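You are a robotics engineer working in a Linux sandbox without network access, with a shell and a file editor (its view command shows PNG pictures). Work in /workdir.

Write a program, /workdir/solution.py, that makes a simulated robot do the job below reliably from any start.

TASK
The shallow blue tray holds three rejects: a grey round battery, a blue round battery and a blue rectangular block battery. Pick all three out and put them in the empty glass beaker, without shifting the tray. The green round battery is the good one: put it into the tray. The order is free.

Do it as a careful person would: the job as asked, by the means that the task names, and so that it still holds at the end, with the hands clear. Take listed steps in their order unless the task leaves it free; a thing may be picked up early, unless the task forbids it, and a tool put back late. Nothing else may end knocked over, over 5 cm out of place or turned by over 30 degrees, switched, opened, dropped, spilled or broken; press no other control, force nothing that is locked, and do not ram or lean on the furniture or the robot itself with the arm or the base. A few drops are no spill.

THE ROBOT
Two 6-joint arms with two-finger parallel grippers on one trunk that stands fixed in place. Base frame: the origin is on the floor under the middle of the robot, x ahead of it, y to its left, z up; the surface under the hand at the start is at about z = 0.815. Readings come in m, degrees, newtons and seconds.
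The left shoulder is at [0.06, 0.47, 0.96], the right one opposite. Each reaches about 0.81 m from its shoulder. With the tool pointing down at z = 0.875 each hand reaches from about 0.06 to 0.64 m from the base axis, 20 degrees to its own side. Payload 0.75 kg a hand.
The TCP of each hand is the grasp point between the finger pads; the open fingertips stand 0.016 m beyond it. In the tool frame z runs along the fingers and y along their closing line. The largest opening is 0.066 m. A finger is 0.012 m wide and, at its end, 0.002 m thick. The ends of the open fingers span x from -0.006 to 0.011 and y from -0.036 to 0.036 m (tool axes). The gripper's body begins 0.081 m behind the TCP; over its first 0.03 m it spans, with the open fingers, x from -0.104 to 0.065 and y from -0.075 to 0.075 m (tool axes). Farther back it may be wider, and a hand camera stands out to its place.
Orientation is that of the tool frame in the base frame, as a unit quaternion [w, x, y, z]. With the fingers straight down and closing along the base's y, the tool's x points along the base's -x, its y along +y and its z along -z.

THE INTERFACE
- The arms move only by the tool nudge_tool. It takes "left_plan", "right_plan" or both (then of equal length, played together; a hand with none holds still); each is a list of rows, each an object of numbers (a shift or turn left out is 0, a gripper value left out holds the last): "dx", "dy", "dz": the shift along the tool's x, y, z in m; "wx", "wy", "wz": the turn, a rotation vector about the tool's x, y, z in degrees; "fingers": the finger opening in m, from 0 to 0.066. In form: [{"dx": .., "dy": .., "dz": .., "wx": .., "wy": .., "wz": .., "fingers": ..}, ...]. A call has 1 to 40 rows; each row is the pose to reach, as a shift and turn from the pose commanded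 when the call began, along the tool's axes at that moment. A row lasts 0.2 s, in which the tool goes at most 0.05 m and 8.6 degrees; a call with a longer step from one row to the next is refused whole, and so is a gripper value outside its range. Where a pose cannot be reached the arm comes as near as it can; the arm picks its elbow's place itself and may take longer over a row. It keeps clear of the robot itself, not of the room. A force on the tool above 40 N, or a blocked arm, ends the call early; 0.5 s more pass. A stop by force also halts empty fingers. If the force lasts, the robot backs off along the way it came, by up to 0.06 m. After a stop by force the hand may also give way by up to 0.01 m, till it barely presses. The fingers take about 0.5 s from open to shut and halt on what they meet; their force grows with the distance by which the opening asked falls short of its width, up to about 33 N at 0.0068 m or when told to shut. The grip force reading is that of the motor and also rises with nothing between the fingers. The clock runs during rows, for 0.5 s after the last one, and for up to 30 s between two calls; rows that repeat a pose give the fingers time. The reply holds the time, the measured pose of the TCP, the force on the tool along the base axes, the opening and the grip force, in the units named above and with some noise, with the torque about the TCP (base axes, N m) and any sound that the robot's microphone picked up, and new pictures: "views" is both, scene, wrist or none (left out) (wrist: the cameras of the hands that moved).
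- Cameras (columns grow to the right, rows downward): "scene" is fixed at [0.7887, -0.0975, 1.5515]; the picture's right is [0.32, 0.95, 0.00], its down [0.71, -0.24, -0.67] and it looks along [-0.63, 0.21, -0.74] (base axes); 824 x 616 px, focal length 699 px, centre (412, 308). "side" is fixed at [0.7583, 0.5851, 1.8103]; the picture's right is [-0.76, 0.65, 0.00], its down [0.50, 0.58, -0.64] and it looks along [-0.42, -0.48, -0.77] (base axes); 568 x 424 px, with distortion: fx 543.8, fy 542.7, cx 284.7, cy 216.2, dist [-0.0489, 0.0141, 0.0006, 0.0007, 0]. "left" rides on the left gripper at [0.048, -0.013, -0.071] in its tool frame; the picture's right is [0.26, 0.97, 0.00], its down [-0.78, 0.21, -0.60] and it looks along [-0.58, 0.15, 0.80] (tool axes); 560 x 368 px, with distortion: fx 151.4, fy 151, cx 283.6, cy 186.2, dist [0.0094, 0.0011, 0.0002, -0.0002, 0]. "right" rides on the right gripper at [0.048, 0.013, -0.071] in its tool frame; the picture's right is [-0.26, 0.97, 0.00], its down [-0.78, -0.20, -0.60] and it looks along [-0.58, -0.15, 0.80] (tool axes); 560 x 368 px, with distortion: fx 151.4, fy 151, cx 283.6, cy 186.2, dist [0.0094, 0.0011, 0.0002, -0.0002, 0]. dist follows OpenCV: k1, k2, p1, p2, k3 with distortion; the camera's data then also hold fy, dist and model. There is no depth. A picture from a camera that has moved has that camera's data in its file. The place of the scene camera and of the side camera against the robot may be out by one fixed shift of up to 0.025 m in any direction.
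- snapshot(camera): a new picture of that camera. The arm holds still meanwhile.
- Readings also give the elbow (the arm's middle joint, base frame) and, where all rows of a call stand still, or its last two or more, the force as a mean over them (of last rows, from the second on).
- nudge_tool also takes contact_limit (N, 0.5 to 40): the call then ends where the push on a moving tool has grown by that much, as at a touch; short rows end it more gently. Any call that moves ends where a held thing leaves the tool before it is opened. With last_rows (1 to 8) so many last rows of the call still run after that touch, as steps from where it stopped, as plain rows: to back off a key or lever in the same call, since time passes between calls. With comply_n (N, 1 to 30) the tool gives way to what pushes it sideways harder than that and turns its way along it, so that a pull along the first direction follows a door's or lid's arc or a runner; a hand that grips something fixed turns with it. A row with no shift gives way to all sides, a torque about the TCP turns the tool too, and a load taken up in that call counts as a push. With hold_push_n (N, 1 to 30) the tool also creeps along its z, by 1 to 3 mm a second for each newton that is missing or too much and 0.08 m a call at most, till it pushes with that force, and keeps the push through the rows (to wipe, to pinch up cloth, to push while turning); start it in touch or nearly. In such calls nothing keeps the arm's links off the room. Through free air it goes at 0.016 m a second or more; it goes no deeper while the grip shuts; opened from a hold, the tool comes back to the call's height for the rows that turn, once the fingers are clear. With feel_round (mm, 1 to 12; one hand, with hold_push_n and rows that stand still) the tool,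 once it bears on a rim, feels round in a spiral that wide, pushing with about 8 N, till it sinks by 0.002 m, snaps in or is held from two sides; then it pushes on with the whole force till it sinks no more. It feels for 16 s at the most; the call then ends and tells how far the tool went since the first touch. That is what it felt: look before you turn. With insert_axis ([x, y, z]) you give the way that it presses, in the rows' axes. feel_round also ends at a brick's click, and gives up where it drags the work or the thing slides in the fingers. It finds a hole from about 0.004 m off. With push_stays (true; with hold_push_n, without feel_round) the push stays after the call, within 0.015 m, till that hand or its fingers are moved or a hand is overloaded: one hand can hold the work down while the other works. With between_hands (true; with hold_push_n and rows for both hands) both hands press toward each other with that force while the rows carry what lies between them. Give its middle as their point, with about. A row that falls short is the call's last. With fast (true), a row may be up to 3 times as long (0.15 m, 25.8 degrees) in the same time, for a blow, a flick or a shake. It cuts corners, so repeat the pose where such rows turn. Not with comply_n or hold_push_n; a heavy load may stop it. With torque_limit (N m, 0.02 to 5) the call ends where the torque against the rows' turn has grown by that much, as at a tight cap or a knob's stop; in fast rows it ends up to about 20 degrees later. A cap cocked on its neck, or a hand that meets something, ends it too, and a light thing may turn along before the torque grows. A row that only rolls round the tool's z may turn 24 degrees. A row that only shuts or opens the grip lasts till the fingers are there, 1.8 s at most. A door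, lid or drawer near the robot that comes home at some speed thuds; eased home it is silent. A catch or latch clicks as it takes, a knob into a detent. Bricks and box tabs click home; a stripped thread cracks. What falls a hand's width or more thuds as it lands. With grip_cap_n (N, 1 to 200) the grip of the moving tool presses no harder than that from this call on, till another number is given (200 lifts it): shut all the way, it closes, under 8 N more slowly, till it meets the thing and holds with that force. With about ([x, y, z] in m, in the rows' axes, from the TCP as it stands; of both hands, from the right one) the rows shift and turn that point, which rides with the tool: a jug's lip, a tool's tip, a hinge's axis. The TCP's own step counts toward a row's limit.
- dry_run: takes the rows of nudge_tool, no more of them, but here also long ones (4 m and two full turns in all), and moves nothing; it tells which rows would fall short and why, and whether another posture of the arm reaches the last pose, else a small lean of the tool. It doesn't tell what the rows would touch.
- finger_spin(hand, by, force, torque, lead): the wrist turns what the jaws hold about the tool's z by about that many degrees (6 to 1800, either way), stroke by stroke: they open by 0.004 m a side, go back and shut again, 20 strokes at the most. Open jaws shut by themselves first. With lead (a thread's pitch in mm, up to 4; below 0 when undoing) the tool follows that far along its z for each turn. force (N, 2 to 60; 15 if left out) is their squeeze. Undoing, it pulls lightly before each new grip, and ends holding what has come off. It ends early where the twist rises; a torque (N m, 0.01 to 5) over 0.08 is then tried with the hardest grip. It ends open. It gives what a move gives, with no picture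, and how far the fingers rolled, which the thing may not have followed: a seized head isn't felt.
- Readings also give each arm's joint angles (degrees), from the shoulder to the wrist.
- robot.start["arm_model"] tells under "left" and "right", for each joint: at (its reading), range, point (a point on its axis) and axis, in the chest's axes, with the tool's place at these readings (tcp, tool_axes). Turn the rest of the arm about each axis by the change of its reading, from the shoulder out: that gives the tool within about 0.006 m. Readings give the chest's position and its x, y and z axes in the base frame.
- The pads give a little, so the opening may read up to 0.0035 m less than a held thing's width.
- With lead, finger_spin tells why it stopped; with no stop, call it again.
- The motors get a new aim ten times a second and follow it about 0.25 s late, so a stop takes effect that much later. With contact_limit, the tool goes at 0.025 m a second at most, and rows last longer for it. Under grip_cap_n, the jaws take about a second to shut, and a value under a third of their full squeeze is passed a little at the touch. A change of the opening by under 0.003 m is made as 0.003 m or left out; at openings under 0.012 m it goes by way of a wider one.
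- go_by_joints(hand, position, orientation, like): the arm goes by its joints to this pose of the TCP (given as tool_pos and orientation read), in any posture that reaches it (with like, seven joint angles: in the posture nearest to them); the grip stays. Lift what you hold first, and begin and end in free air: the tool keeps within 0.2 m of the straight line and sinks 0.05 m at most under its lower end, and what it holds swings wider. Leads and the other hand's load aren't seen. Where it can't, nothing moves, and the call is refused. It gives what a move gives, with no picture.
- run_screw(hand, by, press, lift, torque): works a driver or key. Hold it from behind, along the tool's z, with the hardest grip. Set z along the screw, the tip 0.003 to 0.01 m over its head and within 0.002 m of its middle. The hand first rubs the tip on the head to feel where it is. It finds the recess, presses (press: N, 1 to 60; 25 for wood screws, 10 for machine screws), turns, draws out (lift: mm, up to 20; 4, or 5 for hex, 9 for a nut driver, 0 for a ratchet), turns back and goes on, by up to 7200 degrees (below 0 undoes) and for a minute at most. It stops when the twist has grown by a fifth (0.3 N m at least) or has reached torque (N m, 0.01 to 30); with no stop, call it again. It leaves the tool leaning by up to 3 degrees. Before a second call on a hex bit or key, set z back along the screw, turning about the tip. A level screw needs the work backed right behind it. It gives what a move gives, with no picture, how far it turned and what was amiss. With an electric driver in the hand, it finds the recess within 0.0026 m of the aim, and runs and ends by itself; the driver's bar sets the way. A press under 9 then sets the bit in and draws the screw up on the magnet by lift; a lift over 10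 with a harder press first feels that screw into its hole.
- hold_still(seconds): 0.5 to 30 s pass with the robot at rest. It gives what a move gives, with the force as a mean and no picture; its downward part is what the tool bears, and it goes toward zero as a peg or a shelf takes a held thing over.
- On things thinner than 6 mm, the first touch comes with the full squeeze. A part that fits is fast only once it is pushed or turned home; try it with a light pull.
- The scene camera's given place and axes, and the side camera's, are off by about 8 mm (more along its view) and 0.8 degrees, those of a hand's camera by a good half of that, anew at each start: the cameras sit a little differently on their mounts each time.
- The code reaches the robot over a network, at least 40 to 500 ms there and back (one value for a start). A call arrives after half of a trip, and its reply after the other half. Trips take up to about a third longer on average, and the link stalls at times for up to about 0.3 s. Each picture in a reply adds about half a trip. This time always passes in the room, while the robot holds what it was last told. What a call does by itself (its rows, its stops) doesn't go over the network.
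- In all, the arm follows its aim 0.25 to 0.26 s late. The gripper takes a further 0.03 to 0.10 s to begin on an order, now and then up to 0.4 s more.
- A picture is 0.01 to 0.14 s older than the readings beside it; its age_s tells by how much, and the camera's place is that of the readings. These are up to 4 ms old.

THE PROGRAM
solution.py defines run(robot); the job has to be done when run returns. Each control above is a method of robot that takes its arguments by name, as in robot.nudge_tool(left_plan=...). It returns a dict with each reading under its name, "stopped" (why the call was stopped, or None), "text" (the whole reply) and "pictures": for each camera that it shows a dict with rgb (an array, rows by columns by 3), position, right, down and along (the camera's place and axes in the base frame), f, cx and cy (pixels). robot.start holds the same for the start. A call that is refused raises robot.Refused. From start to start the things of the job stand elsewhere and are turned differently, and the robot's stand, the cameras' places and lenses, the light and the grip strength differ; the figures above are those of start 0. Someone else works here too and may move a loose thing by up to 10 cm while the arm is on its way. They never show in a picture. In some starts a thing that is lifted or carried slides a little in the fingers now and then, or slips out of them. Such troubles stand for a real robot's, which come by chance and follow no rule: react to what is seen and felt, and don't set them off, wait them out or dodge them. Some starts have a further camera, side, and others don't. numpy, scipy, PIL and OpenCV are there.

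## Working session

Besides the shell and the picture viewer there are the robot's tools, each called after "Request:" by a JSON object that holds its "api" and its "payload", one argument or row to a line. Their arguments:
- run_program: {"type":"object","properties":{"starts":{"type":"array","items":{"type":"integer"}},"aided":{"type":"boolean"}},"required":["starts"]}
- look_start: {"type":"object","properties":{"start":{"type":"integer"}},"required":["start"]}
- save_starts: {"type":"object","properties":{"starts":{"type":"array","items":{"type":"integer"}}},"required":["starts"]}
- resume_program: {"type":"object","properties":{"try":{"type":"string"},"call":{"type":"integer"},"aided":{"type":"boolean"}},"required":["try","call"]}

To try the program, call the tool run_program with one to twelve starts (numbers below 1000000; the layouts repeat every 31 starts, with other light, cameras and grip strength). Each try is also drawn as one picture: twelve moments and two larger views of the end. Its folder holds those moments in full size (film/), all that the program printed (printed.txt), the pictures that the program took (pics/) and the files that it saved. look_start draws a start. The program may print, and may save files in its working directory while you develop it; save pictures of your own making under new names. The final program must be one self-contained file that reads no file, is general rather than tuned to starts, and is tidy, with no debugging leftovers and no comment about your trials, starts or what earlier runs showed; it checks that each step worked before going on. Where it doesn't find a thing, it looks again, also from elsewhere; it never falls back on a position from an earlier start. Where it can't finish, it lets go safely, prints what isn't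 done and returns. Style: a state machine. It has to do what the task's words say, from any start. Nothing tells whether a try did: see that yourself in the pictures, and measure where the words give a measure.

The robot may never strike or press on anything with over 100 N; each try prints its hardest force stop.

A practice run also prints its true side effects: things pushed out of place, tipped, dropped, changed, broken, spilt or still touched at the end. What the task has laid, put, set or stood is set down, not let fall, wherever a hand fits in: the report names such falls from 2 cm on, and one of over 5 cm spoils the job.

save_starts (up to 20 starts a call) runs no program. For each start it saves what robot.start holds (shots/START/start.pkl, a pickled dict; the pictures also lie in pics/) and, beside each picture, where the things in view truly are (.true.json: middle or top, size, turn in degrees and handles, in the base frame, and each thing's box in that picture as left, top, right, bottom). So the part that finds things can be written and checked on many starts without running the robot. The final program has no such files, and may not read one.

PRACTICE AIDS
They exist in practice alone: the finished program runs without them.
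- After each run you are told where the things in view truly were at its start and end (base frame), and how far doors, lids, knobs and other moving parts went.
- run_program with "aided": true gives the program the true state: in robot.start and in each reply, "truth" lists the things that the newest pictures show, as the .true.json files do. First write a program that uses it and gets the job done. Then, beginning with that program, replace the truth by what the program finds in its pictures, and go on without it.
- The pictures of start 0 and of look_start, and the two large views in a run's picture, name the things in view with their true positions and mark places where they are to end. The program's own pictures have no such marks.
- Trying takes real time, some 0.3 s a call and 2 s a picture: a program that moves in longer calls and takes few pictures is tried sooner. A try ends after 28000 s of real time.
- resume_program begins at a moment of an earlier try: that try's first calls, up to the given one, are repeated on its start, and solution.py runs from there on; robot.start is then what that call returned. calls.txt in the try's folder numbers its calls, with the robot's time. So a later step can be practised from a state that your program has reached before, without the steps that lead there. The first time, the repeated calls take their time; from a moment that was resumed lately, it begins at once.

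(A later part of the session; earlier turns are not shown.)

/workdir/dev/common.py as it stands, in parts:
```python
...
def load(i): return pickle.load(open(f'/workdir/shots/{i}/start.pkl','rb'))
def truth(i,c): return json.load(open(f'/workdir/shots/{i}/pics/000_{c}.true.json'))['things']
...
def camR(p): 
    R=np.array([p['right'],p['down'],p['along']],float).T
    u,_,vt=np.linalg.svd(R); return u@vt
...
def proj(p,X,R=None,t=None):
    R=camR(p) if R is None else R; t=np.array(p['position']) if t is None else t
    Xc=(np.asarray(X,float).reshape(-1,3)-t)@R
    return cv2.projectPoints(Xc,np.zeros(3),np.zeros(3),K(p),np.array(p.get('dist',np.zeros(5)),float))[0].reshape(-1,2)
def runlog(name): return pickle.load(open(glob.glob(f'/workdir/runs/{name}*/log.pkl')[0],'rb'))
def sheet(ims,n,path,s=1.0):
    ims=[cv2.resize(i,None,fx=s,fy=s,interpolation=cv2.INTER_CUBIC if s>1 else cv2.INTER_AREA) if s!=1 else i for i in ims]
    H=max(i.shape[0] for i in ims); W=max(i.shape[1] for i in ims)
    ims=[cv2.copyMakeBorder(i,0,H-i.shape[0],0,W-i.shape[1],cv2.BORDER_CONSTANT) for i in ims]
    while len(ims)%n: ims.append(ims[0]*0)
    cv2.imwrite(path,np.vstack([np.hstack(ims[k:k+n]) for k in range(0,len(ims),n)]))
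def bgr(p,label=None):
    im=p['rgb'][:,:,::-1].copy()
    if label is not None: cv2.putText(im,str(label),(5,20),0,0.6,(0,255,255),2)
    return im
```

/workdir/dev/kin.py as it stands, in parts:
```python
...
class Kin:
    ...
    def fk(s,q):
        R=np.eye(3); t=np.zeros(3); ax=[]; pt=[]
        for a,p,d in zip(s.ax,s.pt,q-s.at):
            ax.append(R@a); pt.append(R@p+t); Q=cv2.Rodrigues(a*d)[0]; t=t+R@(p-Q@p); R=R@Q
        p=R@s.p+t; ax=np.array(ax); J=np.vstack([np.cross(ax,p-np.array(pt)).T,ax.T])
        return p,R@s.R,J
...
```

```bash
cd /workdir; cat dev/kin.py; cat dev/fing2.py; cat dev/fing3.py; cat dev/tray1.py
```

```text
from common import *
class Kin:
    def __init__(s,start,h):
        m=start['arm_model'][h]; k=[0,1,3,4,5,6]; c=np.array(start['chest position'])
        s.at=np.radians(m['at'])[k]; s.pt=np.array(m['point'])[k]+[0,0,0.96]; s.ax=np.array(m['axis'])[k]; s.ax/=np.linalg.norm(s.ax,axis=1)[:,None]
        s.p=np.array(m['tcp'])+[0,0,0.96]; u,_,vt=np.linalg.svd(np.array(m['tool_axes']).T); s.R=u@vt; s.k=k
    def fk(s,q):
        R=np.eye(3); t=np.zeros(3); ax=[]; pt=[]
        for a,p,d in zip(s.ax,s.pt,q-s.at):
            ax.append(R@a); pt.append(R@p+t); Q=cv2.Rodrigues(a*d)[0]; t=t+R@(p-Q@p); R=R@Q
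        p=R@s.p+t; ax=np.array(ax); J=np.vstack([np.cross(ax,p-np.array(pt)).T,ax.T])
        return p,R@s.R,J
    def ik(s,p,R,q):
        q=q.copy()
        for i in range(30):
            a,B,J=s.fk(q); e=np.r_[p-a,Rot.from_matrix(R@B.T).as_rotvec()]
            q+=np.linalg.solve(J.T@J+1e-7*np.eye(6),J.T@e)
        return q
if __name__=='__main__':
    np.set_printoptions(suppress=True,linewidth=200,precision=2,floatmode='fixed',sign=' ')
    L=runlog(sys.argv[1]); h=sys.argv[2]; k=Kin(L[0][1],h); q0=k.at
    for i,(tag,r,c) in enumerate(L):
        if not c or c[0]!=h: continue
        q=np.radians(r[h+'_joint angles'])[k.k]; qm=k.ik(np.array(r[h+'_tool_pos']),q2R(r[h+'_orientation']),q); qc=k.ik(c[1],c[2],q)
        print(i,'dq',np.degrees(qm-q0),'cmd-meas',np.degrees(qc-qm),'fk',(k.fk(q)[0]-r[h+'_tool_pos'])*1000); q0=qm
from common import *
L=runlog('003')
def mount(h):
    s=1 if h=='left' else -1
    R=camR(dict(right=[0.2565*s,0.9665,0],along=[-0.5775,0.1533*s,0.802],down=np.cross([-0.5775,0.1533*s,0.802],[0.2565*s,0.9665,0])))
    return R,np.array([0.048,-0.013*s,-0.071])
def rect(p,h,y,off,res=0.0002):
    R,t=mount(h)
    xs=np.arange(-0.045,0.045,res); zs=np.arange(-0.085,0.03,res)
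    X,Z=np.meshgrid(xs,zs); P=np.stack([X,X*0+y,Z],-1).reshape(-1,3)
    uv=proj(p,P,R,t+off).reshape(*X.shape,2).astype('float32')
    im=cv2.remap(p['rgb'][:,:,::-1],uv[...,0],uv[...,1],cv2.INTER_CUBIC)
    return (255*(im/255.)**0.6).astype('uint8')
def grid(im):
    for x in np.arange(-0.04,0.041,0.01):
        c=int(round((x+0.045)/0.0002)); cv2.line(im,(c,0),(c,999),(0,0,255) if abs(x)<1e-6 else (255,100,0),1)
    for z in np.arange(-0.08,0.021,0.01):
        c=int(round((z+0.085)/0.0002)); cv2.line(im,(0,c),(999,c),(0,0,255) if abs(z)<1e-6 else (255,100,0),1)
    return im
if __name__=='__main__':
    out=[]
    for h,i in (('left',2),('right',25)):
        p=L[i][1]['pictures'][h]
        best=[]
        for dy in np.arange(-0.012,0.012,0.0002):
            a,b=[cv2.cvtColor(rect(p,h,y,np.array([0,dy,0]),0.0005),cv2.COLOR_BGR2GRAY)[50:,40:125]<110 for y in (-0.033,0.033)]
            best.append(((a!=b).mean(),dy))
        dy=min(best)[1]; print(h,min(best))
        out+=[grid(rect(p,h,y,np.array([0,dy,0]))) for y in (-0.033,0.033)]
    sheet(out,4,'../out/a.jpg')
from common import *
from fing2 import mount
from scipy.optimize import least_squares
from scipy.spatial import ConvexHull
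from scipy.ndimage import gaussian_filter1d
def verts(m,w,s):
    x0,x1,t0,x2,x3,g,t1,g0=m
    z0,z1=0.016,-0.024
    V=[[x,s*(w/2+y),z0] for x in(x0,x1) for y in(g0,g0+t0)]+[[x,s*(w/2+y),z1] for x in(x2,x3) for y in(g,t1)]
    return np.array(V)
def campose(h,c):
    R,t=mount(h); return Rot.from_rotvec(c[3:]).as_matrix()@R,t+c[:3]
def samples(p,h,c,m,w):
    R,t=campose(h,c); out=[]
    for s in(-1,1):
        V=verts(m,w,s); uv=proj(p,V,R,t); hv=ConvexHull(uv).vertices
        for a,b in zip(hv,np.roll(hv,-1)):
            if a>=4 and b>=4: continue
            l=np.linalg.norm(uv[b]-uv[a]); n=int(l/2.5)
            d=(uv[b]-uv[a])/l
            for f in (np.arange(n)+.5)/max(n,1):
                out.append((s,a,b,f,d[1],-d[0]))
    return np.array(out)
def pts(p,h,c,m,w,S):
    R,t=campose(h,c); V=verts(m,w,1)
    X=V[S[:,1].astype(int)]*(1-S[:,3:4])+V[S[:,2].astype(int)]*S[:,3:4]; X[:,1]*=S[:,0]
    return proj(p,X,R,t)
def search(g,uv,n,reach):
    o=np.arange(-reach,reach+.01,0.5)
    xy=(uv[:,None]+n[:,None]*o[None,:,None]).astype('float32')
    pr=cv2.remap(g,xy[...,0],xy[...,1],cv2.INTER_CUBIC,borderMode=cv2.BORDER_REPLICATE)
    d=gaussian_filter1d(pr,1.5,axis=1,order=1); k=d[:,1:-1].argmax(1)+1; r=np.arange(len(k))
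    a,b,c=d[r,k-1],d[r,k],d[r,k+1]
    return o[k]+0.5*np.clip(0.5*(a-c)/(a-2*b+c-1e-9),-1,1),b
def gray(p): return p['rgb'].astype('float32').mean(2)
def coarse(p,h,m,w):
    g=cv2.GaussianBlur(np.minimum(gray(p),150),(0,0),1.5); c=np.zeros(6); S=samples(p,h,c,m,w); best=[]
    R,t=mount(h); V=verts(m,w,1)
    X=V[S[:,1].astype(int)]*(1-S[:,3:4])+V[S[:,2].astype(int)]*S[:,3:4]; X[:,1]*=S[:,0]
    G=np.stack(np.meshgrid(*[np.arange(-.012,.0121,.0012)]*3),-1).reshape(-1,3)
    Xc=(X[None]-t-G[:,None])@R; uv=Xc[...,:2]/Xc[...,2:]*p['f']+[p['cx'],p['cy']]
    f=lambda q:cv2.remap(g,q[...,0].astype('float32'),q[...,1].astype('float32'),cv2.INTER_LINEAR,borderMode=cv2.BORDER_REPLICATE)
    sc=np.minimum(f(uv+2*S[:,4:])-f(uv-2*S[:,4:]),40).mean(1)
    return np.r_[G[sc.argmax()],0,0,0]
if __name__=='__main__':
    L=runlog('003'); cams=[]
    cams.append(('left',[(L[i][1]['pictures']['left'],L[i][1]['left_grip_width']) for i in (2,3,4,5)]))
    cams.append(('right',[(L[i][1]['pictures']['right'],L[i][1]['right_grip_width']) for i in (25,26,27,28)]))
    for i in range(1,40):
        s=load(i)
        for h in('left','right'): cams.append((h,[(s['pictures'][h],0.066)]))
    m=np.array([-.003,.008,.002,-.010,.019,.002,.02,0.])
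    C=np.array([coarse(v[0][0],h,m,v[0][1]) for h,v in cams])
    for it,reach in enumerate((8,6,4,3,3,2,2)):
        obs=[]
        for k,(h,v) in enumerate(cams):
            for p,w in v:
                S=samples(p,h,C[k],m,w); uv=pts(p,h,C[k],m,w,S); o,st=search(gray(p),uv,S[:,4:],reach)
                ok=st>3; obs.append((k,h,p,w,S[ok],(uv+o[:,None]*S[:,4:])[ok]))
        N=8+6*len(cams)
        for gn in range(3):
            H=np.zeros((N,N)); b=np.zeros(N); rr=[]
            for k,h,p,w,S,T in obs:
                f=lambda x:((pts(p,h,x[8:],x[:8],w,S)-T)*S[:,4:]).sum(1)
                x=np.r_[m,C[k]]; r=f(x); J=np.stack([(f(x+1e-5*e)-r)/1e-5 for e in np.eye(14)],1)
                W=1/(1+(r/(reach/5))**2)/0.5**2*(10 if k<2 else 1); idx=np.r_[0:8,8+6*k:14+6*k]
                H[np.ix_(idx,idx)]+=J.T@(J*W[:,None]); b[idx]-=J.T@(W*r); rr.append(r)
            pr=np.r_[np.zeros(7),1e12,np.tile([1/.003**2]*3+[1/.006**2]*3,len(cams))]
            dx=np.linalg.solve(H+np.diag(pr+1),b-pr*np.r_[m,C.ravel()])
            m=m+dx[:8]; C=C+dx[8:].reshape(-1,6)
        print(it,(m*1000).round(2),np.median(np.abs(np.concatenate(rr))).round(3),(C.mean(0)*1000).round(1),(C.std(0)*1000).round(1))
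    print((C[:12]*1000).round(1)); print((np.abs(C).max(0)*1000).round(1))
    pickle.dump((m,C),open('fing.pkl','wb'))
    out=[]
    for k,h,p,w,S,T in obs[:12]:
        im=cv2.resize(bgr(p)[100:260,140:430],None,fx=2,fy=2,interpolation=cv2.INTER_CUBIC)
        for u in pts(p,h,C[k],m,w,samples(p,h,C[k],m,w)): cv2.circle(im,tuple(((u-[140,100]+.5)*2).astype(int)),1,(0,0,255),-1)
        out.append(im)
    sheet(out[::2],3,'../out/a.jpg')
from common import *
from fing2 import mount
from fing3 import search, campose
import fing3
from scipy.spatial import ConvexHull
def rrect(a,b,r,z,n=5):
    P=[]
    for k,(sx,sy) in enumerate(((1,1),(-1,1),(-1,-1),(1,-1))):
        t=np.radians(90*k+np.linspace(0,90,n)); P+=list(np.c_[sx*(a-r)+r*np.cos(t),sy*(b-r)+r*np.sin(t),z+0*t])
    return np.array(P)
def tverts(m):
    a,b,r,z,ta,zb=m
    return np.vstack([rrect(a,b,r,z),rrect(a-ta,b-ta,r-ta,zb)])
def hs(uv):
    hv=ConvexHull(uv).vertices; out=[]
    for a,b in zip(hv,np.roll(hv,-1)):
        l=np.linalg.norm(uv[b]-uv[a]); n=max(1,int(min(l,600)/2.5)); d=(uv[b]-uv[a])/l
        for f in (np.arange(n)+.5)/n: out.append((a,b,f,d[1],-d[0]))
    return np.array(out)
def X(V,S): return V[S[:,0].astype(int)]*(1-S[:,2:3])+V[S[:,1].astype(int)]*S[:,2:3]
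def pose(R0,t0,e): return Rot.from_rotvec(e[3:]).as_matrix()@R0,t0+e[:3]
def toolcam(rep,h,c):
    Rt=q2R(rep[h+'_orientation']); pt=np.array(rep[h+'_tool_pos']); R,t=campose(h,c); return Rt,pt,R,t
def cam(o,e):
    Rt,pt,R,t=o; Rw,pw=pose(Rt,pt,e); return Rw@R,pw+Rw@t
def feat(p):
    f=p['rgb'].astype('float32'); return f[...,0]-f[...,2]
def fit(views,T,m,fixm=False):
    E=np.zeros((len(views),6))
    for k,(p,o) in enumerate(views):
        f=cv2.GaussianBlur(np.clip(feat(p),-45,-10),(0,0),2); R,t=cam(o,E[k]); V=tverts(m)+T; S=hs(proj(p,V,R,t)); uv=proj(p,X(V,S),R,t)
        G=np.stack(np.meshgrid(*[np.arange(-30,31,2.)]*2),-1).reshape(-1,1,2)
        g=lambda q:cv2.remap(f,q[...,0].astype('float32'),q[...,1].astype('float32'),cv2.INTER_LINEAR,borderMode=cv2.BORDER_REPLICATE)
        d=G[(g(uv+G+3*S[:,3:])-g(uv+G-3*S[:,3:])).mean(1).argmax(),0]
        c=uv.mean(0); a=np.r_[(c-[p['cx'],p['cy']])/p['f'],1]; b=np.r_[(c+d-[p['cx'],p['cy']])/p['f'],1]
        w=R@np.cross(b/np.linalg.norm(b),a/np.linalg.norm(a)); E[k,3:]=w; E[k,:3]=-np.cross(w,t-o[1])
    for it,reach in enumerate((12,10,8,6,4,3,3,2,2)):
        obs=[]
        for k,(p,o) in enumerate(views):
            R,t=cam(o,E[k]); V=tverts(m)+T; S=hs(proj(p,V,R,t)); uv=proj(p,X(V,S),R,t)
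            of,st=search(feat(p),uv,S[:,3:],reach); ok=(st>2.5)&(uv>4).all(1)&(uv<[555,364]).all(1)
            obs.append((S[ok],(uv+of[:,None]*S[:,3:])[ok]))
        N=6+6*len(views)
        for gn in range(3):
            H=np.zeros((N,N)); b=np.zeros(N); rr=[]
            for k,((p,o),(S,U)) in enumerate(zip(views,obs)):
                f=lambda x:((proj(p,X(tverts(x[:6])+T,S),*cam(o,x[6:]))-U)*S[:,3:]).sum(1)
                x=np.r_[m,E[k]]; r=f(x); J=np.stack([(f(x+1e-5*e)-r)/1e-5 for e in np.eye(12)],1)
                W=1/(1+(r/(reach/5))**2); idx=np.r_[0:6,6+6*k:12+6*k]
                H[np.ix_(idx,idx)]+=J.T@(J*W[:,None]); b[idx]-=J.T@(W*r); rr.append(r)
            pr=np.r_[np.array([0,1e14,0,1e14,0,0])+(1e14 if it<5 or fixm else 1e4),np.zeros(N-6)]
            p2=np.r_[np.zeros(6),np.tile([1/.015**2]*3+[1/.08**2]*3,len(views))]
            dx=np.linalg.solve(H+np.diag(pr+p2),b-p2*np.r_[m,E.ravel()]); m=m+dx[:6]; E=E+dx[6:].reshape(-1,6)
    return m,E,rr
if __name__=='__main__':
    L=runlog('003'); fm,C=pickle.load(open('fing.pkl','rb')); T=np.array([.49,.1,.815]); ids=[8,9,10,11,12,13,14,15,16,17,18,19,22,31,32,33]
    views=[]
    for i in ids:
        h='left' if i<25 else 'right'; views.append((L[i][1]['pictures'][h],toolcam(L[i][1],h,C[int(h=='right')])))
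    m,E,rr=fit(views,T,np.array([.0425,.065,.008,.0175,.002,.001])); print(m*1000); out=[]
    for i,e,r,(p,o) in zip(ids,E,rr,views):
        h='left' if i<25 else 'right'
        print(i,(e[:3]*1000).round(1),np.degrees(e[3:]).round(1),len(r),np.median(abs(r)).round(2),L[i][1][h+'_joint angles'])
        im=bgr(p,i); V=tverts(m)+T; R,t=cam(o,e); S=hs(proj(p,V,R,t))
        for u in proj(p,X(V,S),R,t)[::2]: cv2.circle(im,tuple(np.round(u).astype(int)),0,(0,0,255),-1)
        out.append(im[:250,150:500])
    sheet(out,4,'../out/a.jpg',1.3)
```

View /workdir/start0/pics/000_scene.png

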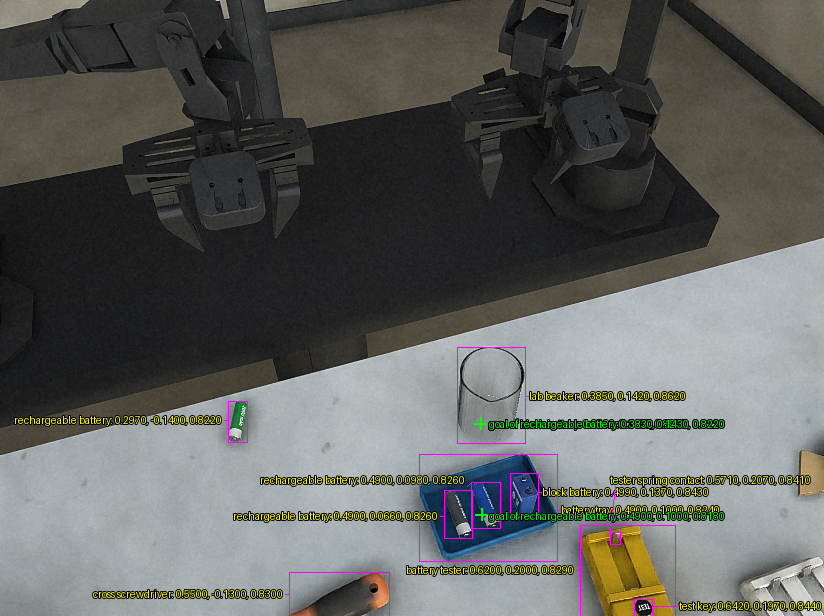

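```bash
cd /workdir/dev; python -c "
from common import *
sheet([bgr(load(i)['pictures']['scene'],i) for i in range(1,21)],5,'../out/a.jpg',0.48)
L=runlog('003')
sheet([bgr(L[i][1]['pictures']['left' if i<25 else 'right'],i) for i in (8,10,12,14,16,17,18,19,20,21,22,32)],3,'../out/b.jpg',1)
"
```

```text
(no output)
```

View /workdir/out/a.jpg

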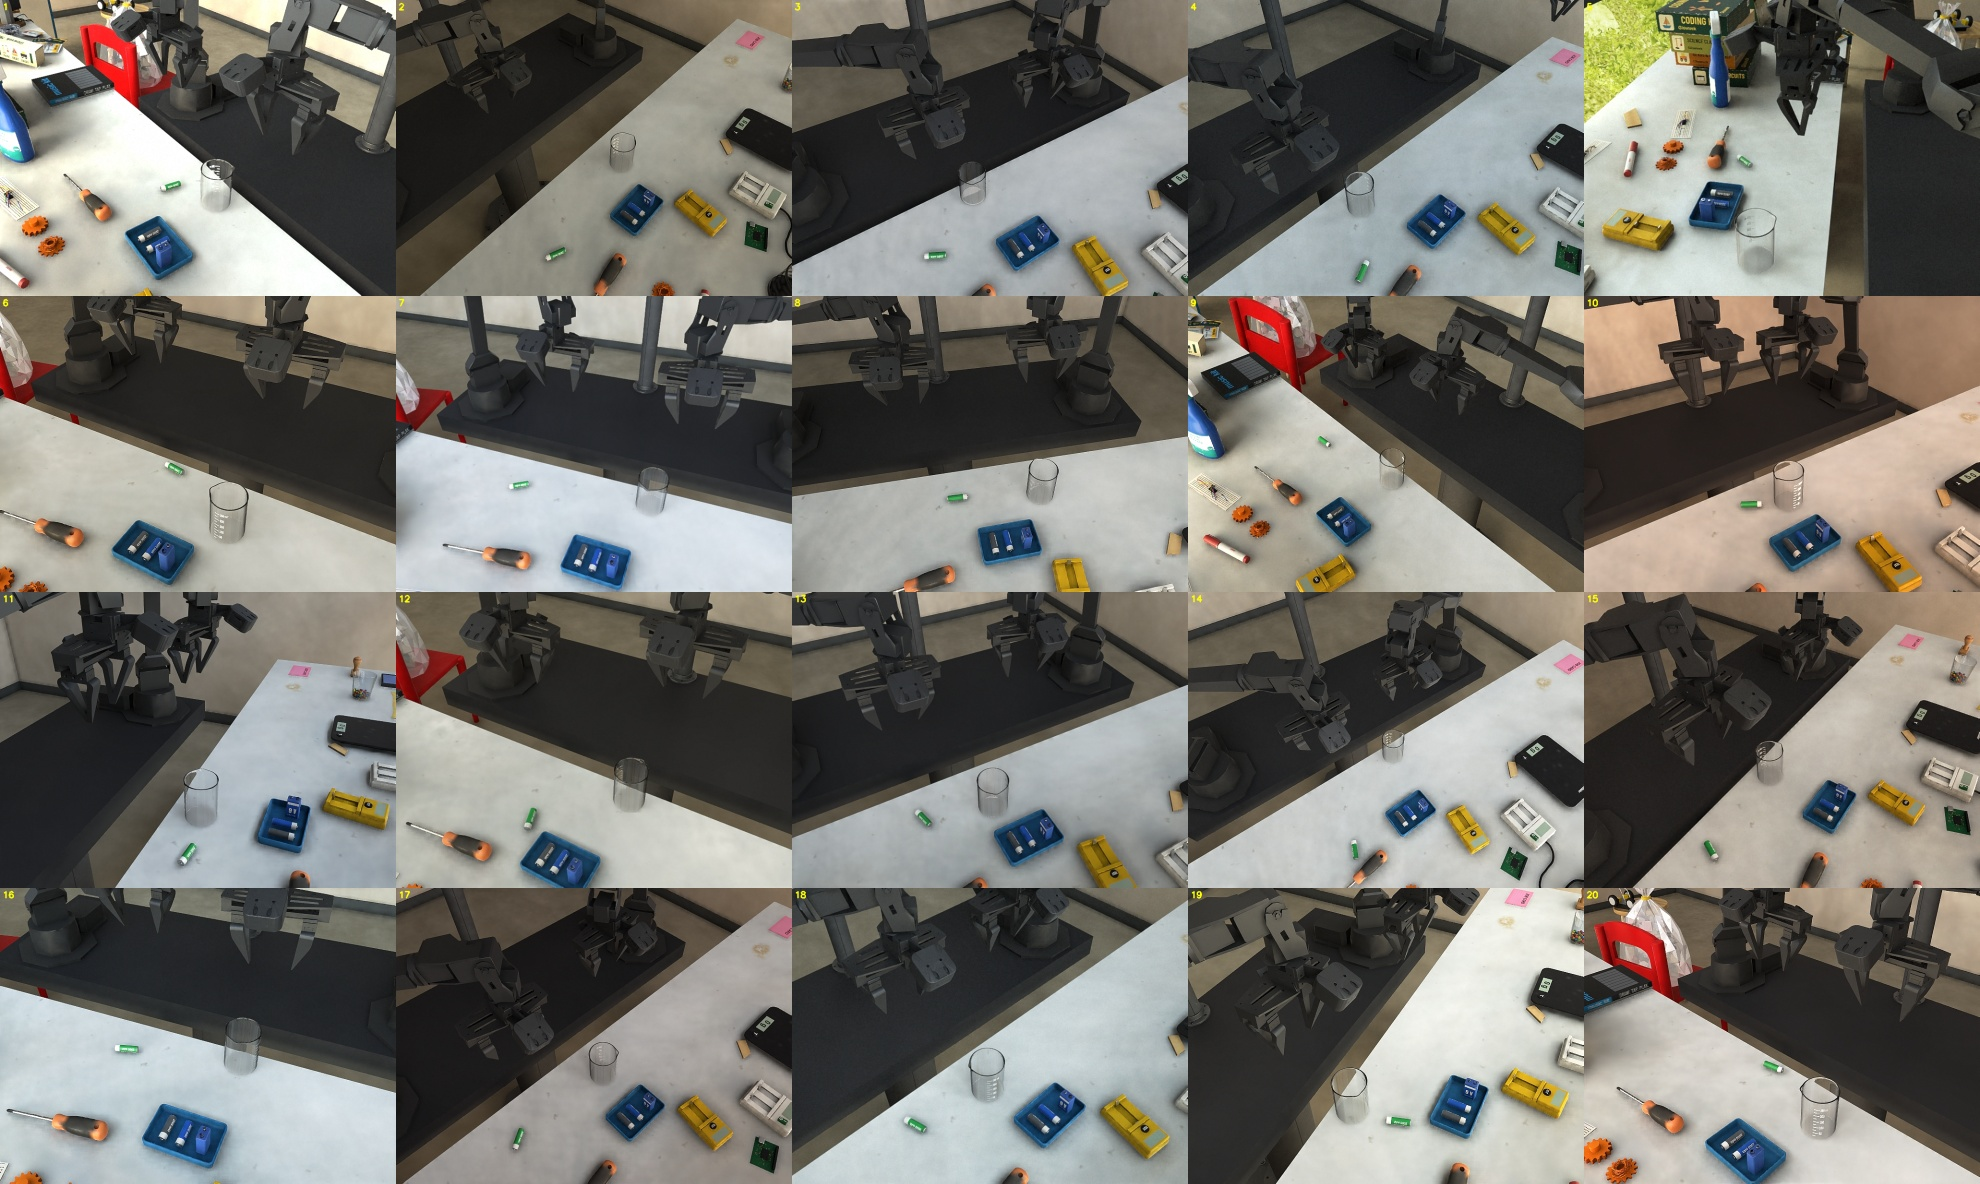

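View /workdir/out/b.jpg

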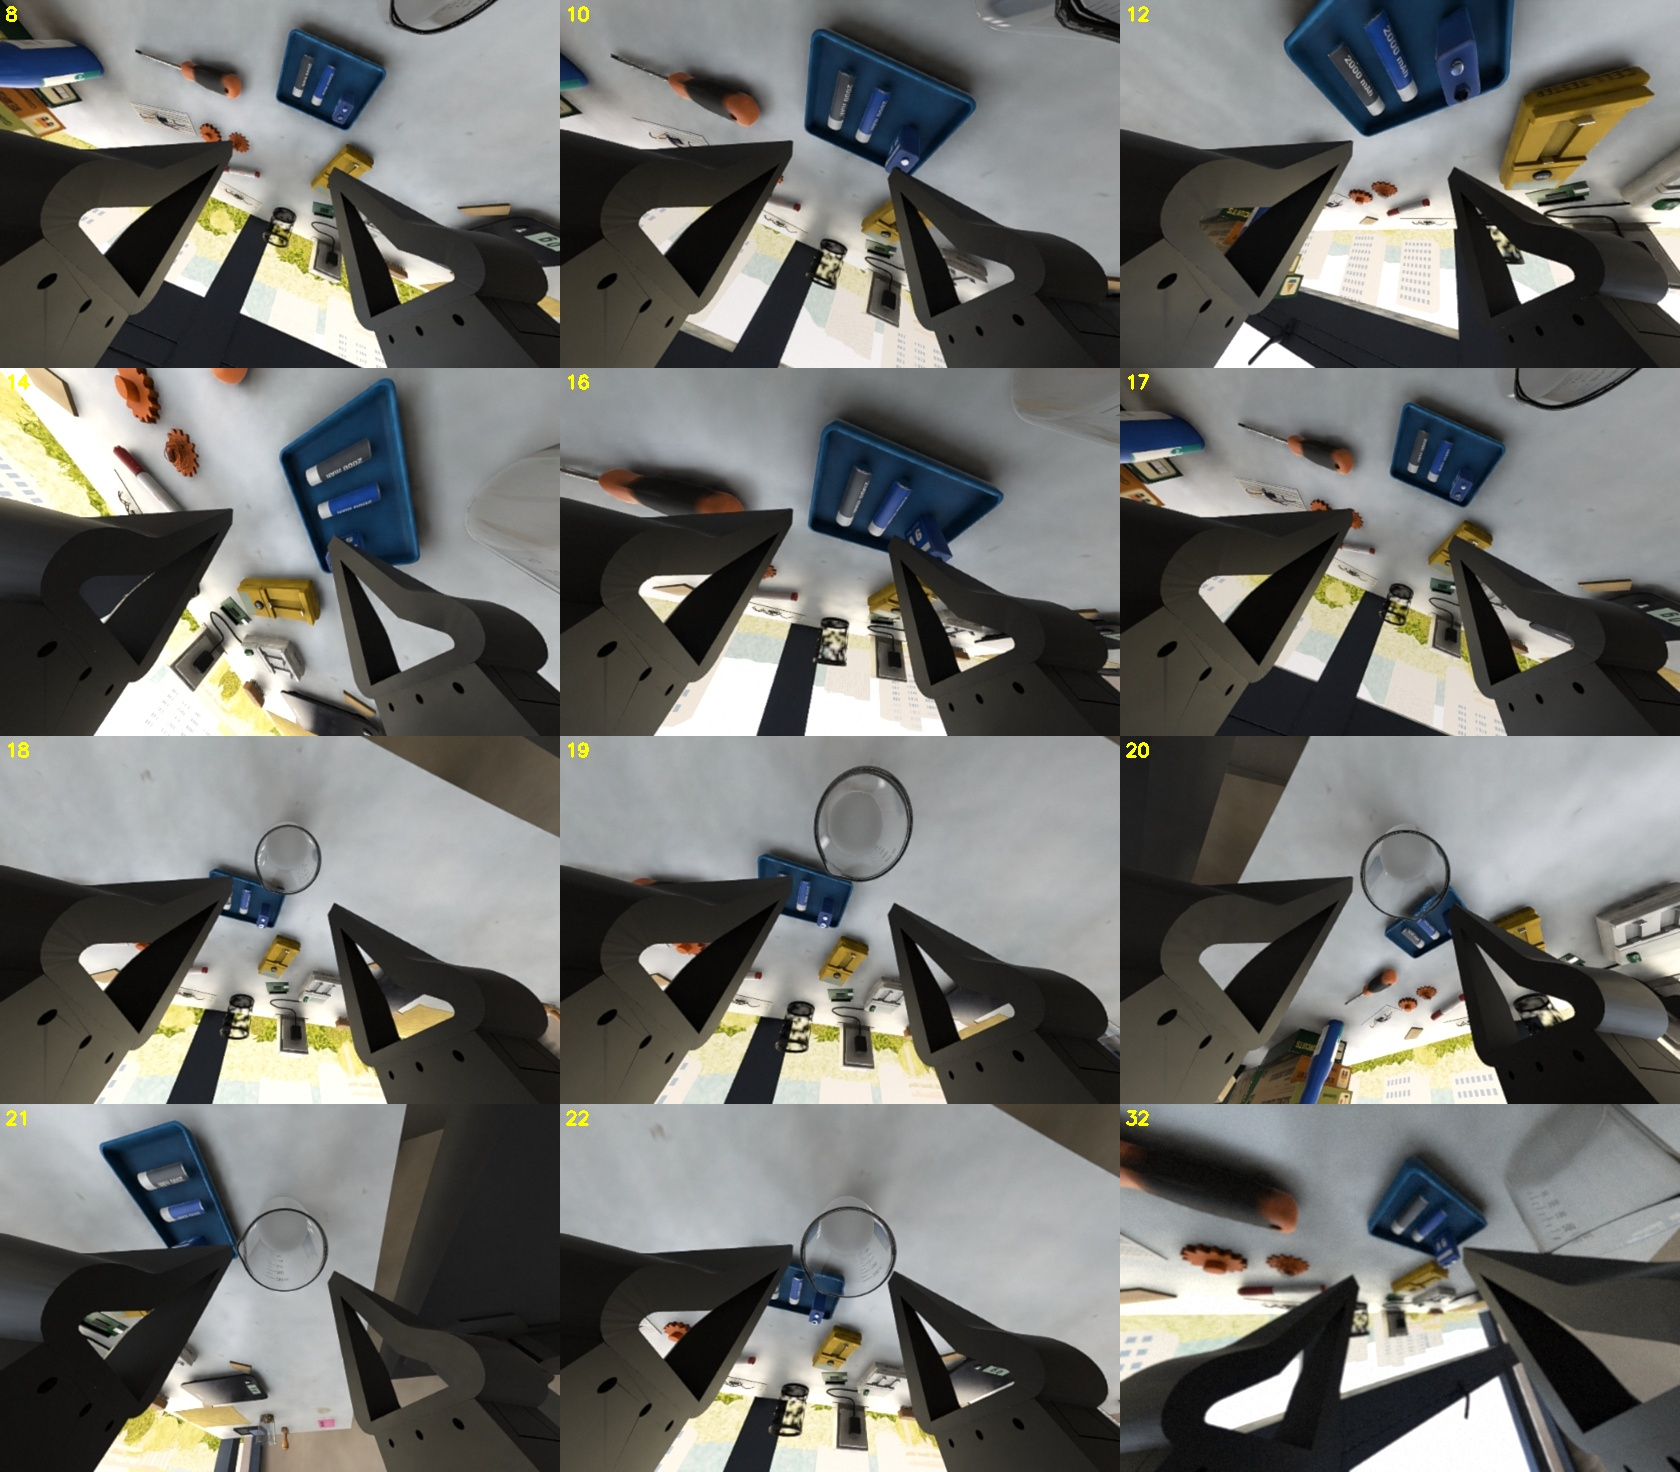

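```bash
cd /workdir/dev; cat p3.py | head -80; python -c "
from common import *
L=runlog('005')
ids=[(i,h) for i,(t,r,c) in enumerate(L) for h in ('left','right') if i and h in (r.get('pictures') or {})]
print([(i,L[i][0],h) for i,h in ids])
sheet([bgr(L[i][1]['pictures'][h],str(i)+L[i][0])[:300,100:460] for i,h in ids[:20]],5,'../out/b.jpg',1)
"
```

```text
TIP=np.array([0.0036,0,0.016])
def run(robot):
    s=P(robot)
    tr=np.array(s.things('battery tray')[0]['centre']); bk=np.array(s.things('lab beaker')[0]['centre'])
    try:
        h='left'
        s.move('right',[0.3,-0.3,1.05],DOWN)
        for name,tip,R,f,rel in (('block',tr+[0.009,0.037,0.022],ori(0,8,-30),0.045,0.925),('blue',tr+[0,-0.002,-0.003],ori(0,12,-10),0.032,0.925),('grey',tr+[0,-0.034,-0.003],ori(0,15,-10),0.032,0.885)):
            g=tip-R@TIP
            s.move(h,g+[0,0,0.15],R,f=f)
            s.settle(h,g+[0,0,0.03],R,views='wrist',tag='above')
            pc,Rc=s.cmd[h]
            s.move(h,pc-[0,0,0.026],Rc,step=0.005,hold=2)
            for k in range(2):
                pc,Rc=s.cmd[h]; s.move(h,pc+g-s.pos(h),Rc,hold=2,views='wrist' if k else None,tag='at')
            pc,Rc=s.cmd[h]
            s.move(h,pc,Rc,f=0.0,hold=4,views='wrist',tag='shut',grip_cap_n=15)
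            s.move(h,pc+[0,0,0.03],Rc,step=0.005)
            s.move(h,pc+[0,0,0.16],Rc,views='wrist',tag='lifted')
            b=np.r_[bk[:2],0.97]-DOWN@TIP
            s.settle(h,b,DOWN,views='wrist',tag='over')
            b[2]=rel+0.016
            s.settle(h,b+[0,0,0.04],DOWN,n=1)
            pc,Rc=s.cmd[h]
            s.move(h,pc-[0,0,0.04],Rc,step=0.005,views='wrist',tag='in')
            pc,Rc=s.cmd[h]
            s.move(h,pc,Rc,f=s.last[h+'_grip_width']+0.006,hold=4,views='wrist',tag='open'); print([l for l in s.last['text'].split('\n') if not l.startswith(('left_','right_','chest'))])
            s.move(h,pc+[0,0,0.1],Rc,step=0.01,views='wrist',tag='out')
        s.snap('scene')
    finally:
        s.save()
[(5, 'above', 'left'), (8, 'at', 'left'), (9, 'shut', 'left'), (11, 'lifted', 'left'), (14, 'over', 'left'), (17, 'in', 'left'), (18, 'open', 'left'), (19, 'out', 'left'), (23, 'above', 'left'), (26, 'at', 'left'), (27, 'shut', 'left'), (29, 'lifted', 'left'), (32, 'over', 'left'), (35, 'in', 'left'), (36, 'open', 'left'), (37, 'out', 'left'), (41, 'above', 'left'), (44, 'at', 'left'), (45, 'shut', 'left'), (47, 'lifted', 'left'), (50, 'over', 'left'), (53, 'in', 'left'), (54, 'open', 'left'), (55, 'out', 'left')]
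```

View /workdir/out/b.jpg

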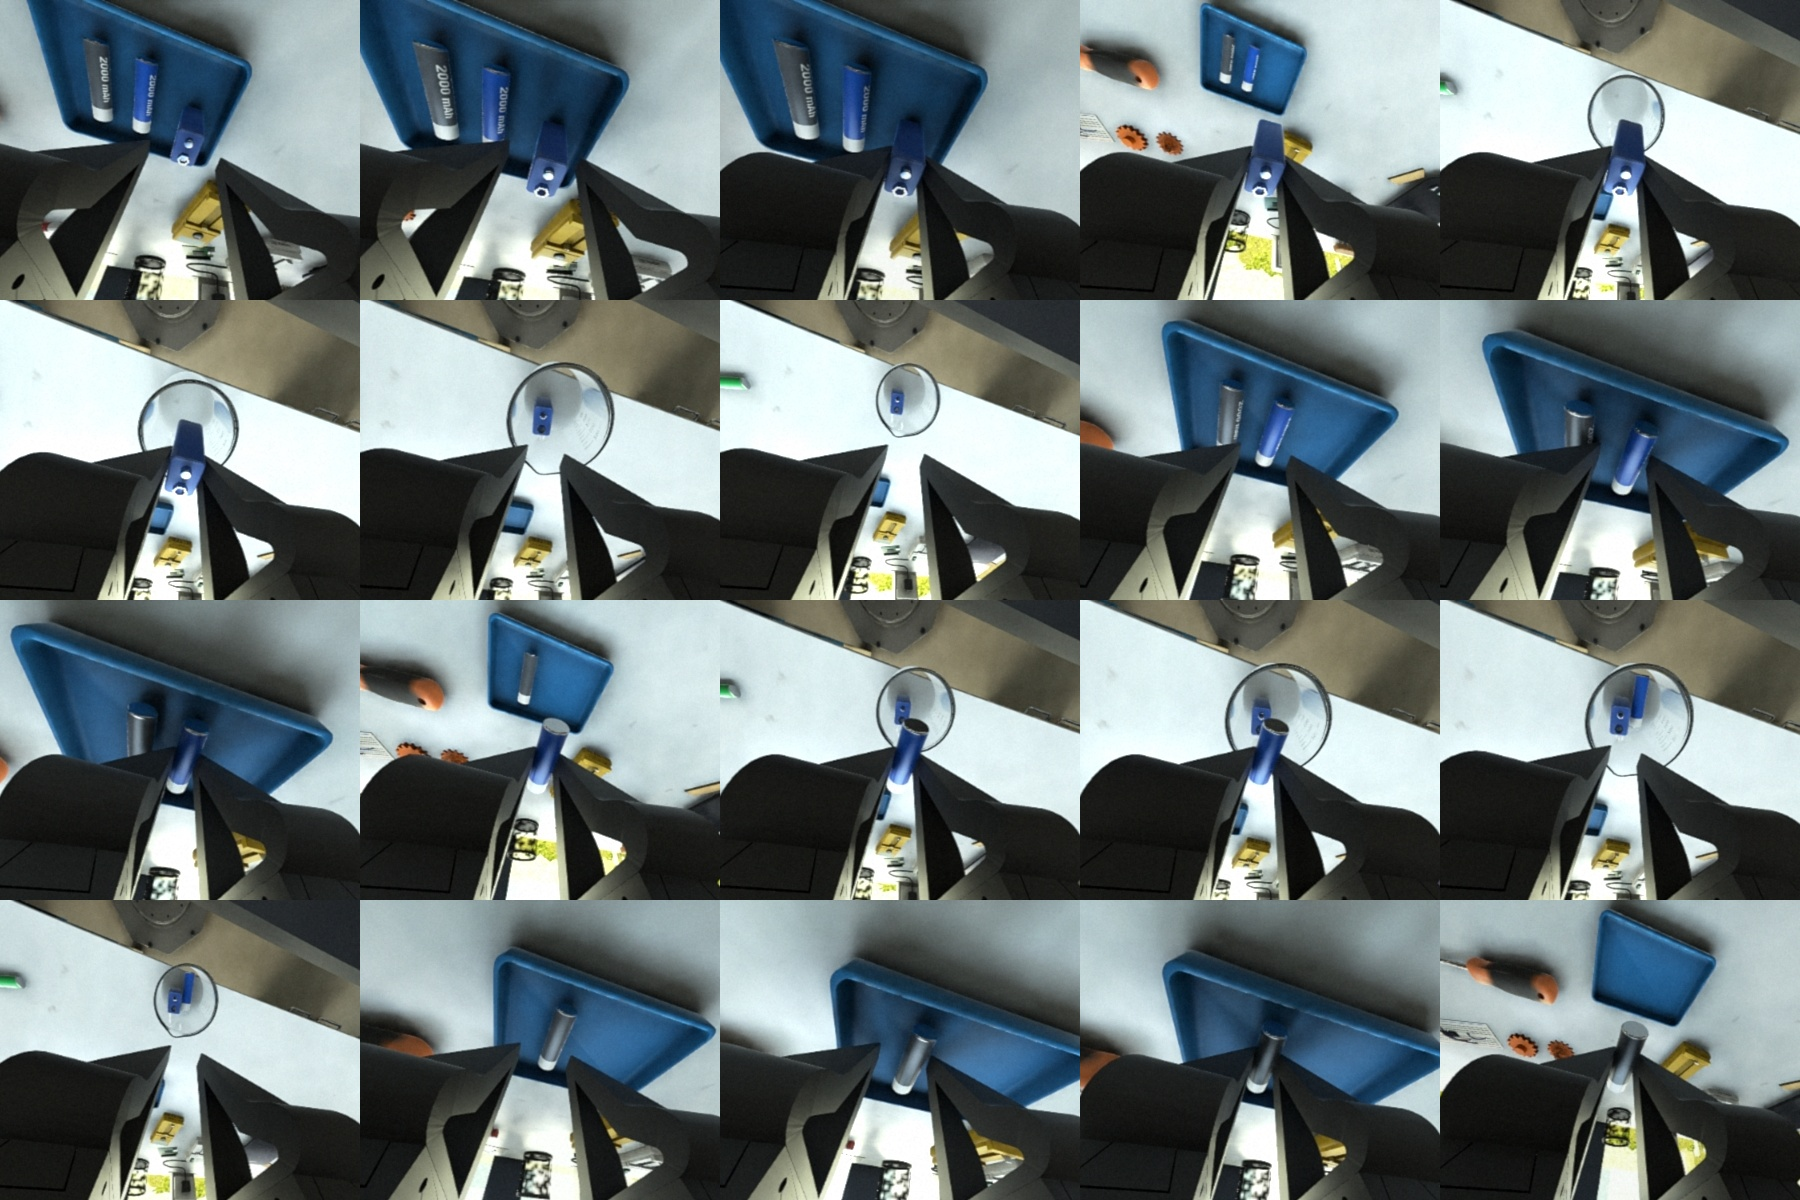

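```bash
cd /workdir/dev; python -c "
from common import *
from kin import Kin
np.set_printoptions(suppress=True,precision=4,linewidth=200)
for i in (0,4):
  s=load(i)
  if i==0: print(s['arm_model']['left'])
  for h in ('left','right'):
    k=Kin(s,h); p,R,J=k.fk(np.zeros(6)); print(h,p,R.round(3).tolist(),'\n',J[3:].T.round(3).tolist(), s['chest position'])
    R=np.eye(3); t=np.zeros(3); pt=[]
    for a,p,d in zip(k.ax,k.pt,-k.at):
        pt.append(R@p+t); Q=cv2.Rodrigues(a*d)[0]; t=t+R@(p-Q@p); R=R@Q
    print(np.array(pt).round(4).tolist())
print([ (t['name'],t.get('size'),t.get('centre')) for t in truth(0,'scene')])
print(truth(0,'scene')[0])
"; cat fric.py | head -40
```

```text
{'at': [49.34, 0.9, 0.0, 82.04, -0.01, 97.75, 49.22], 'range': [[-175.0, 175.0], [-104.0, 70.0], [0.0, 0.0], [2.0, 178.0], [-175.0, 175.0], [-105.0, 126.0], [-175.0, 175.0]], 'point': [[0.06, 0.47, -0.048], [0.06, 0.47, 0.0], [0.06, 0.47, 0.0], [0.1019, 0.4213, 0.299], [0.2312, 0.2707, 0.3236], [0.2959, 0.1954, 0.3359], [0.2951, 0.1964, 0.2312]], 'axis': [[0.0, 0.0, -1.0], [0.7586, 0.6516, 0.0], [0.0, 0.0, 0.0], [0.7586, 0.6516, 0.0], [-0.6466, 0.7528, -0.123], [0.7586, 0.6516, 0.0001], [0.0077, -0.0091, 0.9999]], 'slides': [False, False, False, False, False, False, False], 'tcp': [0.2944, 0.1972, 0.1362], 'tool_axes': [[-1.0, 0.0013, 0.0069], [0.0014, 1.0, 0.0091], [-0.0069, 0.0091, -0.9999]]}
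left [0.1195 0.47   1.7597] [[1.0, 0.001, -0.001], [-0.001, 1.0, -0.0], [0.001, 0.0, 1.0]] 
 [[0.0, 0.0, -1.0], [-0.0, 1.0, 0.0], [-0.0, 1.0, -0.0], [0.0, 0.0, -1.0], [0.0, 1.0, 0.0], [0.0, 0.0, -1.0]] [-0.0001, 0.0002, 0.9601]
[[0.06, 0.47, 0.912], [0.06, 0.47, 0.96], [0.1195, 0.4701, 1.26], [0.1195, 0.47, 1.46], [0.1195, 0.47, 1.56], [0.1195, 0.4701, 1.6647]]
right [ 0.1196 -0.4699  1.7597] [[1.0, -0.001, -0.001], [0.001, 1.0, 0.0], [0.001, -0.0, 1.0]] 
 [[0.0, 0.0, 1.0], [-0.0, 1.0, 0.0], [-0.0, 1.0, 0.0], [-0.0, 0.0, 1.0], [-0.0, 1.0, -0.0], [0.0, 0.0, 1.0]] [-0.0001, 0.0002, 0.9601]
[[0.06, -0.47, 0.9119], [0.06, -0.47, 0.96], [0.1196, -0.47, 1.26], [0.1196, -0.47, 1.46], [0.1196, -0.4699, 1.56], [0.1196, -0.47, 1.6647]]
left [0.1194 0.47   1.7597] [[1.0, 0.001, -0.001], [-0.001, 1.0, -0.0], [0.001, 0.0, 1.0]] 
 [[0.0, 0.0, -1.0], [0.0, 1.0, 0.0], [0.0, 1.0, 0.0], [0.0, 0.0, -1.0], [0.0, 1.0, 0.0], [0.0, 0.0, -1.0]] [0.0, 0.0, 0.9599]
[[0.06, 0.47, 0.9119], [0.06, 0.47, 0.96], [0.1195, 0.47, 1.26], [0.1194, 0.47, 1.46], [0.1195, 0.47, 1.56], [0.1195, 0.47, 1.6647]]
right [ 0.1195 -0.47    1.7597] [[1.0, -0.001, -0.001], [0.001, 1.0, -0.0], [0.001, 0.0, 1.0]] 
 [[0.0, 0.0, 1.0], [-0.0, 1.0, 0.0], [-0.0, 1.0, -0.0], [0.0, -0.0, 1.0], [-0.0, 1.0, 0.0], [-0.0, -0.0, 1.0]] [0.0, 0.0, 0.9599]
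[[0.06, -0.47, 0.912], [0.06, -0.47, 0.96], [0.1195, -0.47, 1.26], [0.1196, -0.47, 1.4601], [0.1196, -0.47, 1.56], [0.1196, -0.47, 1.6647]]
[('block battery', [0.026, 0.018, 0.048], [0.499, 0.137, 0.843]), ('lab beaker', [0.075, 0.071, 0.095], [0.385, 0.142, 0.862]), ('rechargeable battery', [0.05, 0.014, 0.014], [0.49, 0.066, 0.826]), ('rechargeable battery', [0.05, 0.014, 0.014], [0.49, 0.098, 0.826]), ('rechargeable battery', [0.05, 0.014, 0.014], [0.297, -0.14, 0.822]), ('battery tray', [0.12, 0.076], None), ('battery tray', [0.13, 0.085, 0.018], [0.49, 0.1, 0.824]), ('tester spring contact', None, [0.571, 0.207, 0.841]), ('cross screwdriver', [0.204, 0.034, 0.031], [0.55, -0.13, 0.83]), ('battery tester', [0.062, 0.125, 0.028], [0.62, 0.2, 0.829]), ('test key', None, [0.642, 0.197, 0.844])]
{'name': 'block battery', 'centre': [0.499, 0.137, 0.843], 'size': [0.026, 0.018, 0.048], 'yaw': 0.0, 'tilt': 0, 'foot_top_z': [0.819, 0.867], 'box': [510, 473, 538, 517]}
from kin import *
np.set_printoptions(suppress=True,linewidth=200,precision=2,floatmode='fixed',sign=' ')
D=[]
for st in (10,16,23,25,28):
  L=runlog(f'007_start{st}')
  for h in('left','right'):
    k=Kin(L[0][1],h); q0=k.at; rows=[]
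    for i,(tag,r,c) in enumerate(L):
        if not c or c[0]!=h: continue
        q=np.radians(r[h+'_joint angles'])[k.k]; p=np.array(r[h+'_tool_pos']); qm=k.ik(p,q2R(r[h+'_orientation']),q); qc=k.ik(c[1],c[2],q)
        if tag=='gbj' and st==10: print('gbj',(p-c[1])*1000,np.degrees(qc-qm))
        rows.append(np.r_[np.degrees(qm-q0),np.degrees(qc-qm),np.degrees(qm)]); q0=qm
    rows=np.array(rows)[1:]
    print(st,h[0],' | '.join('%5.2f(%.2f) %5.2f(%.2f)'%(np.median(rows[rows[:,j]>1,6+j]),np.std(rows[rows[:,j]>1,6+j]),np.median(rows[rows[:,j]<-1,6+j]),np.std(rows[rows[:,j]<-1,6+j])) for j in range(6)))
    D.append(rows)
pickle.dump(D,open('fric.pkl','wb'))
print(D[2][:14,:12])
```

```bash
cd /workdir/dev; cat > col.py <<'E'
from common import *
def bal(p):
    f=p['rgb'].astype('float32'); s=f[::4,::4].reshape(-1,3)
    X=np.stack(np.meshgrid(np.arange(.3,.7,.01),np.arange(-.3,.3,.01),[.815]),-1).reshape(-1,3)
    Xc=(X-p['position'])@camR(p); X=X[Xc[:,2]>.02]
    uv=proj(p,X).round().astype(int); ok=(uv>=0).all(1)&(uv<f.shape[1::-1]).all(1); s=f[uv[ok,1],uv[ok,0]]
    s=s[s.min(1)>np.percentile(s.min(1),60)]; w=np.median(s,0); return f/w,w
def panel(p,box,size=200):
    f,w=bal(p); f=cv2.GaussianBlur(f,(0,0),0.7); x0,y0,x1,y1=box; f=f[max(y0,0):y1,max(x0,0):x1]; r,g,b=f.transpose(2,0,1)
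    sat=(b-r)/(b+.05); hue=(g-r)/(np.maximum(b-r,0)+.03)
    cm=lambda a:cv2.applyColorMap((np.clip(a,0,1)*255).astype('uint8'),cv2.COLORMAP_TURBO)
    ims=[(np.clip(f[...,::-1],0,1)**.7*255).astype('uint8'),cm(sat),cm(hue)]
    return np.vstack([cv2.resize(i,(size,size),interpolation=cv2.INTER_NEAREST) for i in ims]),w
out=[]
for i in (1,2,5,10,15,17,19,23,31):
    p=load(i)['pictures']['scene']; b=[t for t in truth(i,'scene') if t['name']=='battery tray' and 'centre' in t][0]['box']
    im,w=panel(p,(b[0]-10,b[1]-10,b[2]+10,b[3]+10)); out.append(im); print(w,end=' ')
for n,i,h in (('003',12,'left'),('003',32,'right'),('005',8,'left'),('005',26,'left'),('005',44,'left'),('007_start10',8,'left'),('007_start23',8,'left'),('007_start25',8,'left'),('007_start28',8,'left')):
    p=runlog(n)[i][1]['pictures'][h]; im,w=panel(p,(170,0,410,220)); out.append(im); print(w,end=' ')
out.append(np.tile(cv2.applyColorMap(np.linspace(0,255,600).astype('uint8')[:,None],cv2.COLORMAP_TURBO),(1,20,1)))
sheet(out[:18],9,'../out/a.jpg')
E
python col.py
```

```text
[228. 233. 223.] [155. 154. 142.] [202. 211. 204.] [215. 191. 172.] [189. 181. 168.] [166. 162. 159.] [226. 228. 222.] [185. 186. 178.] [227. 223. 210.] [166. 169. 170.] [149. 154. 157.] [190. 201. 201.] [198.  213.  212.5] [207.  223.5 224. ] [211.  208.  199.5] [168. 171. 169.] [173. 166. 153.] [150. 157. 163.] 
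```

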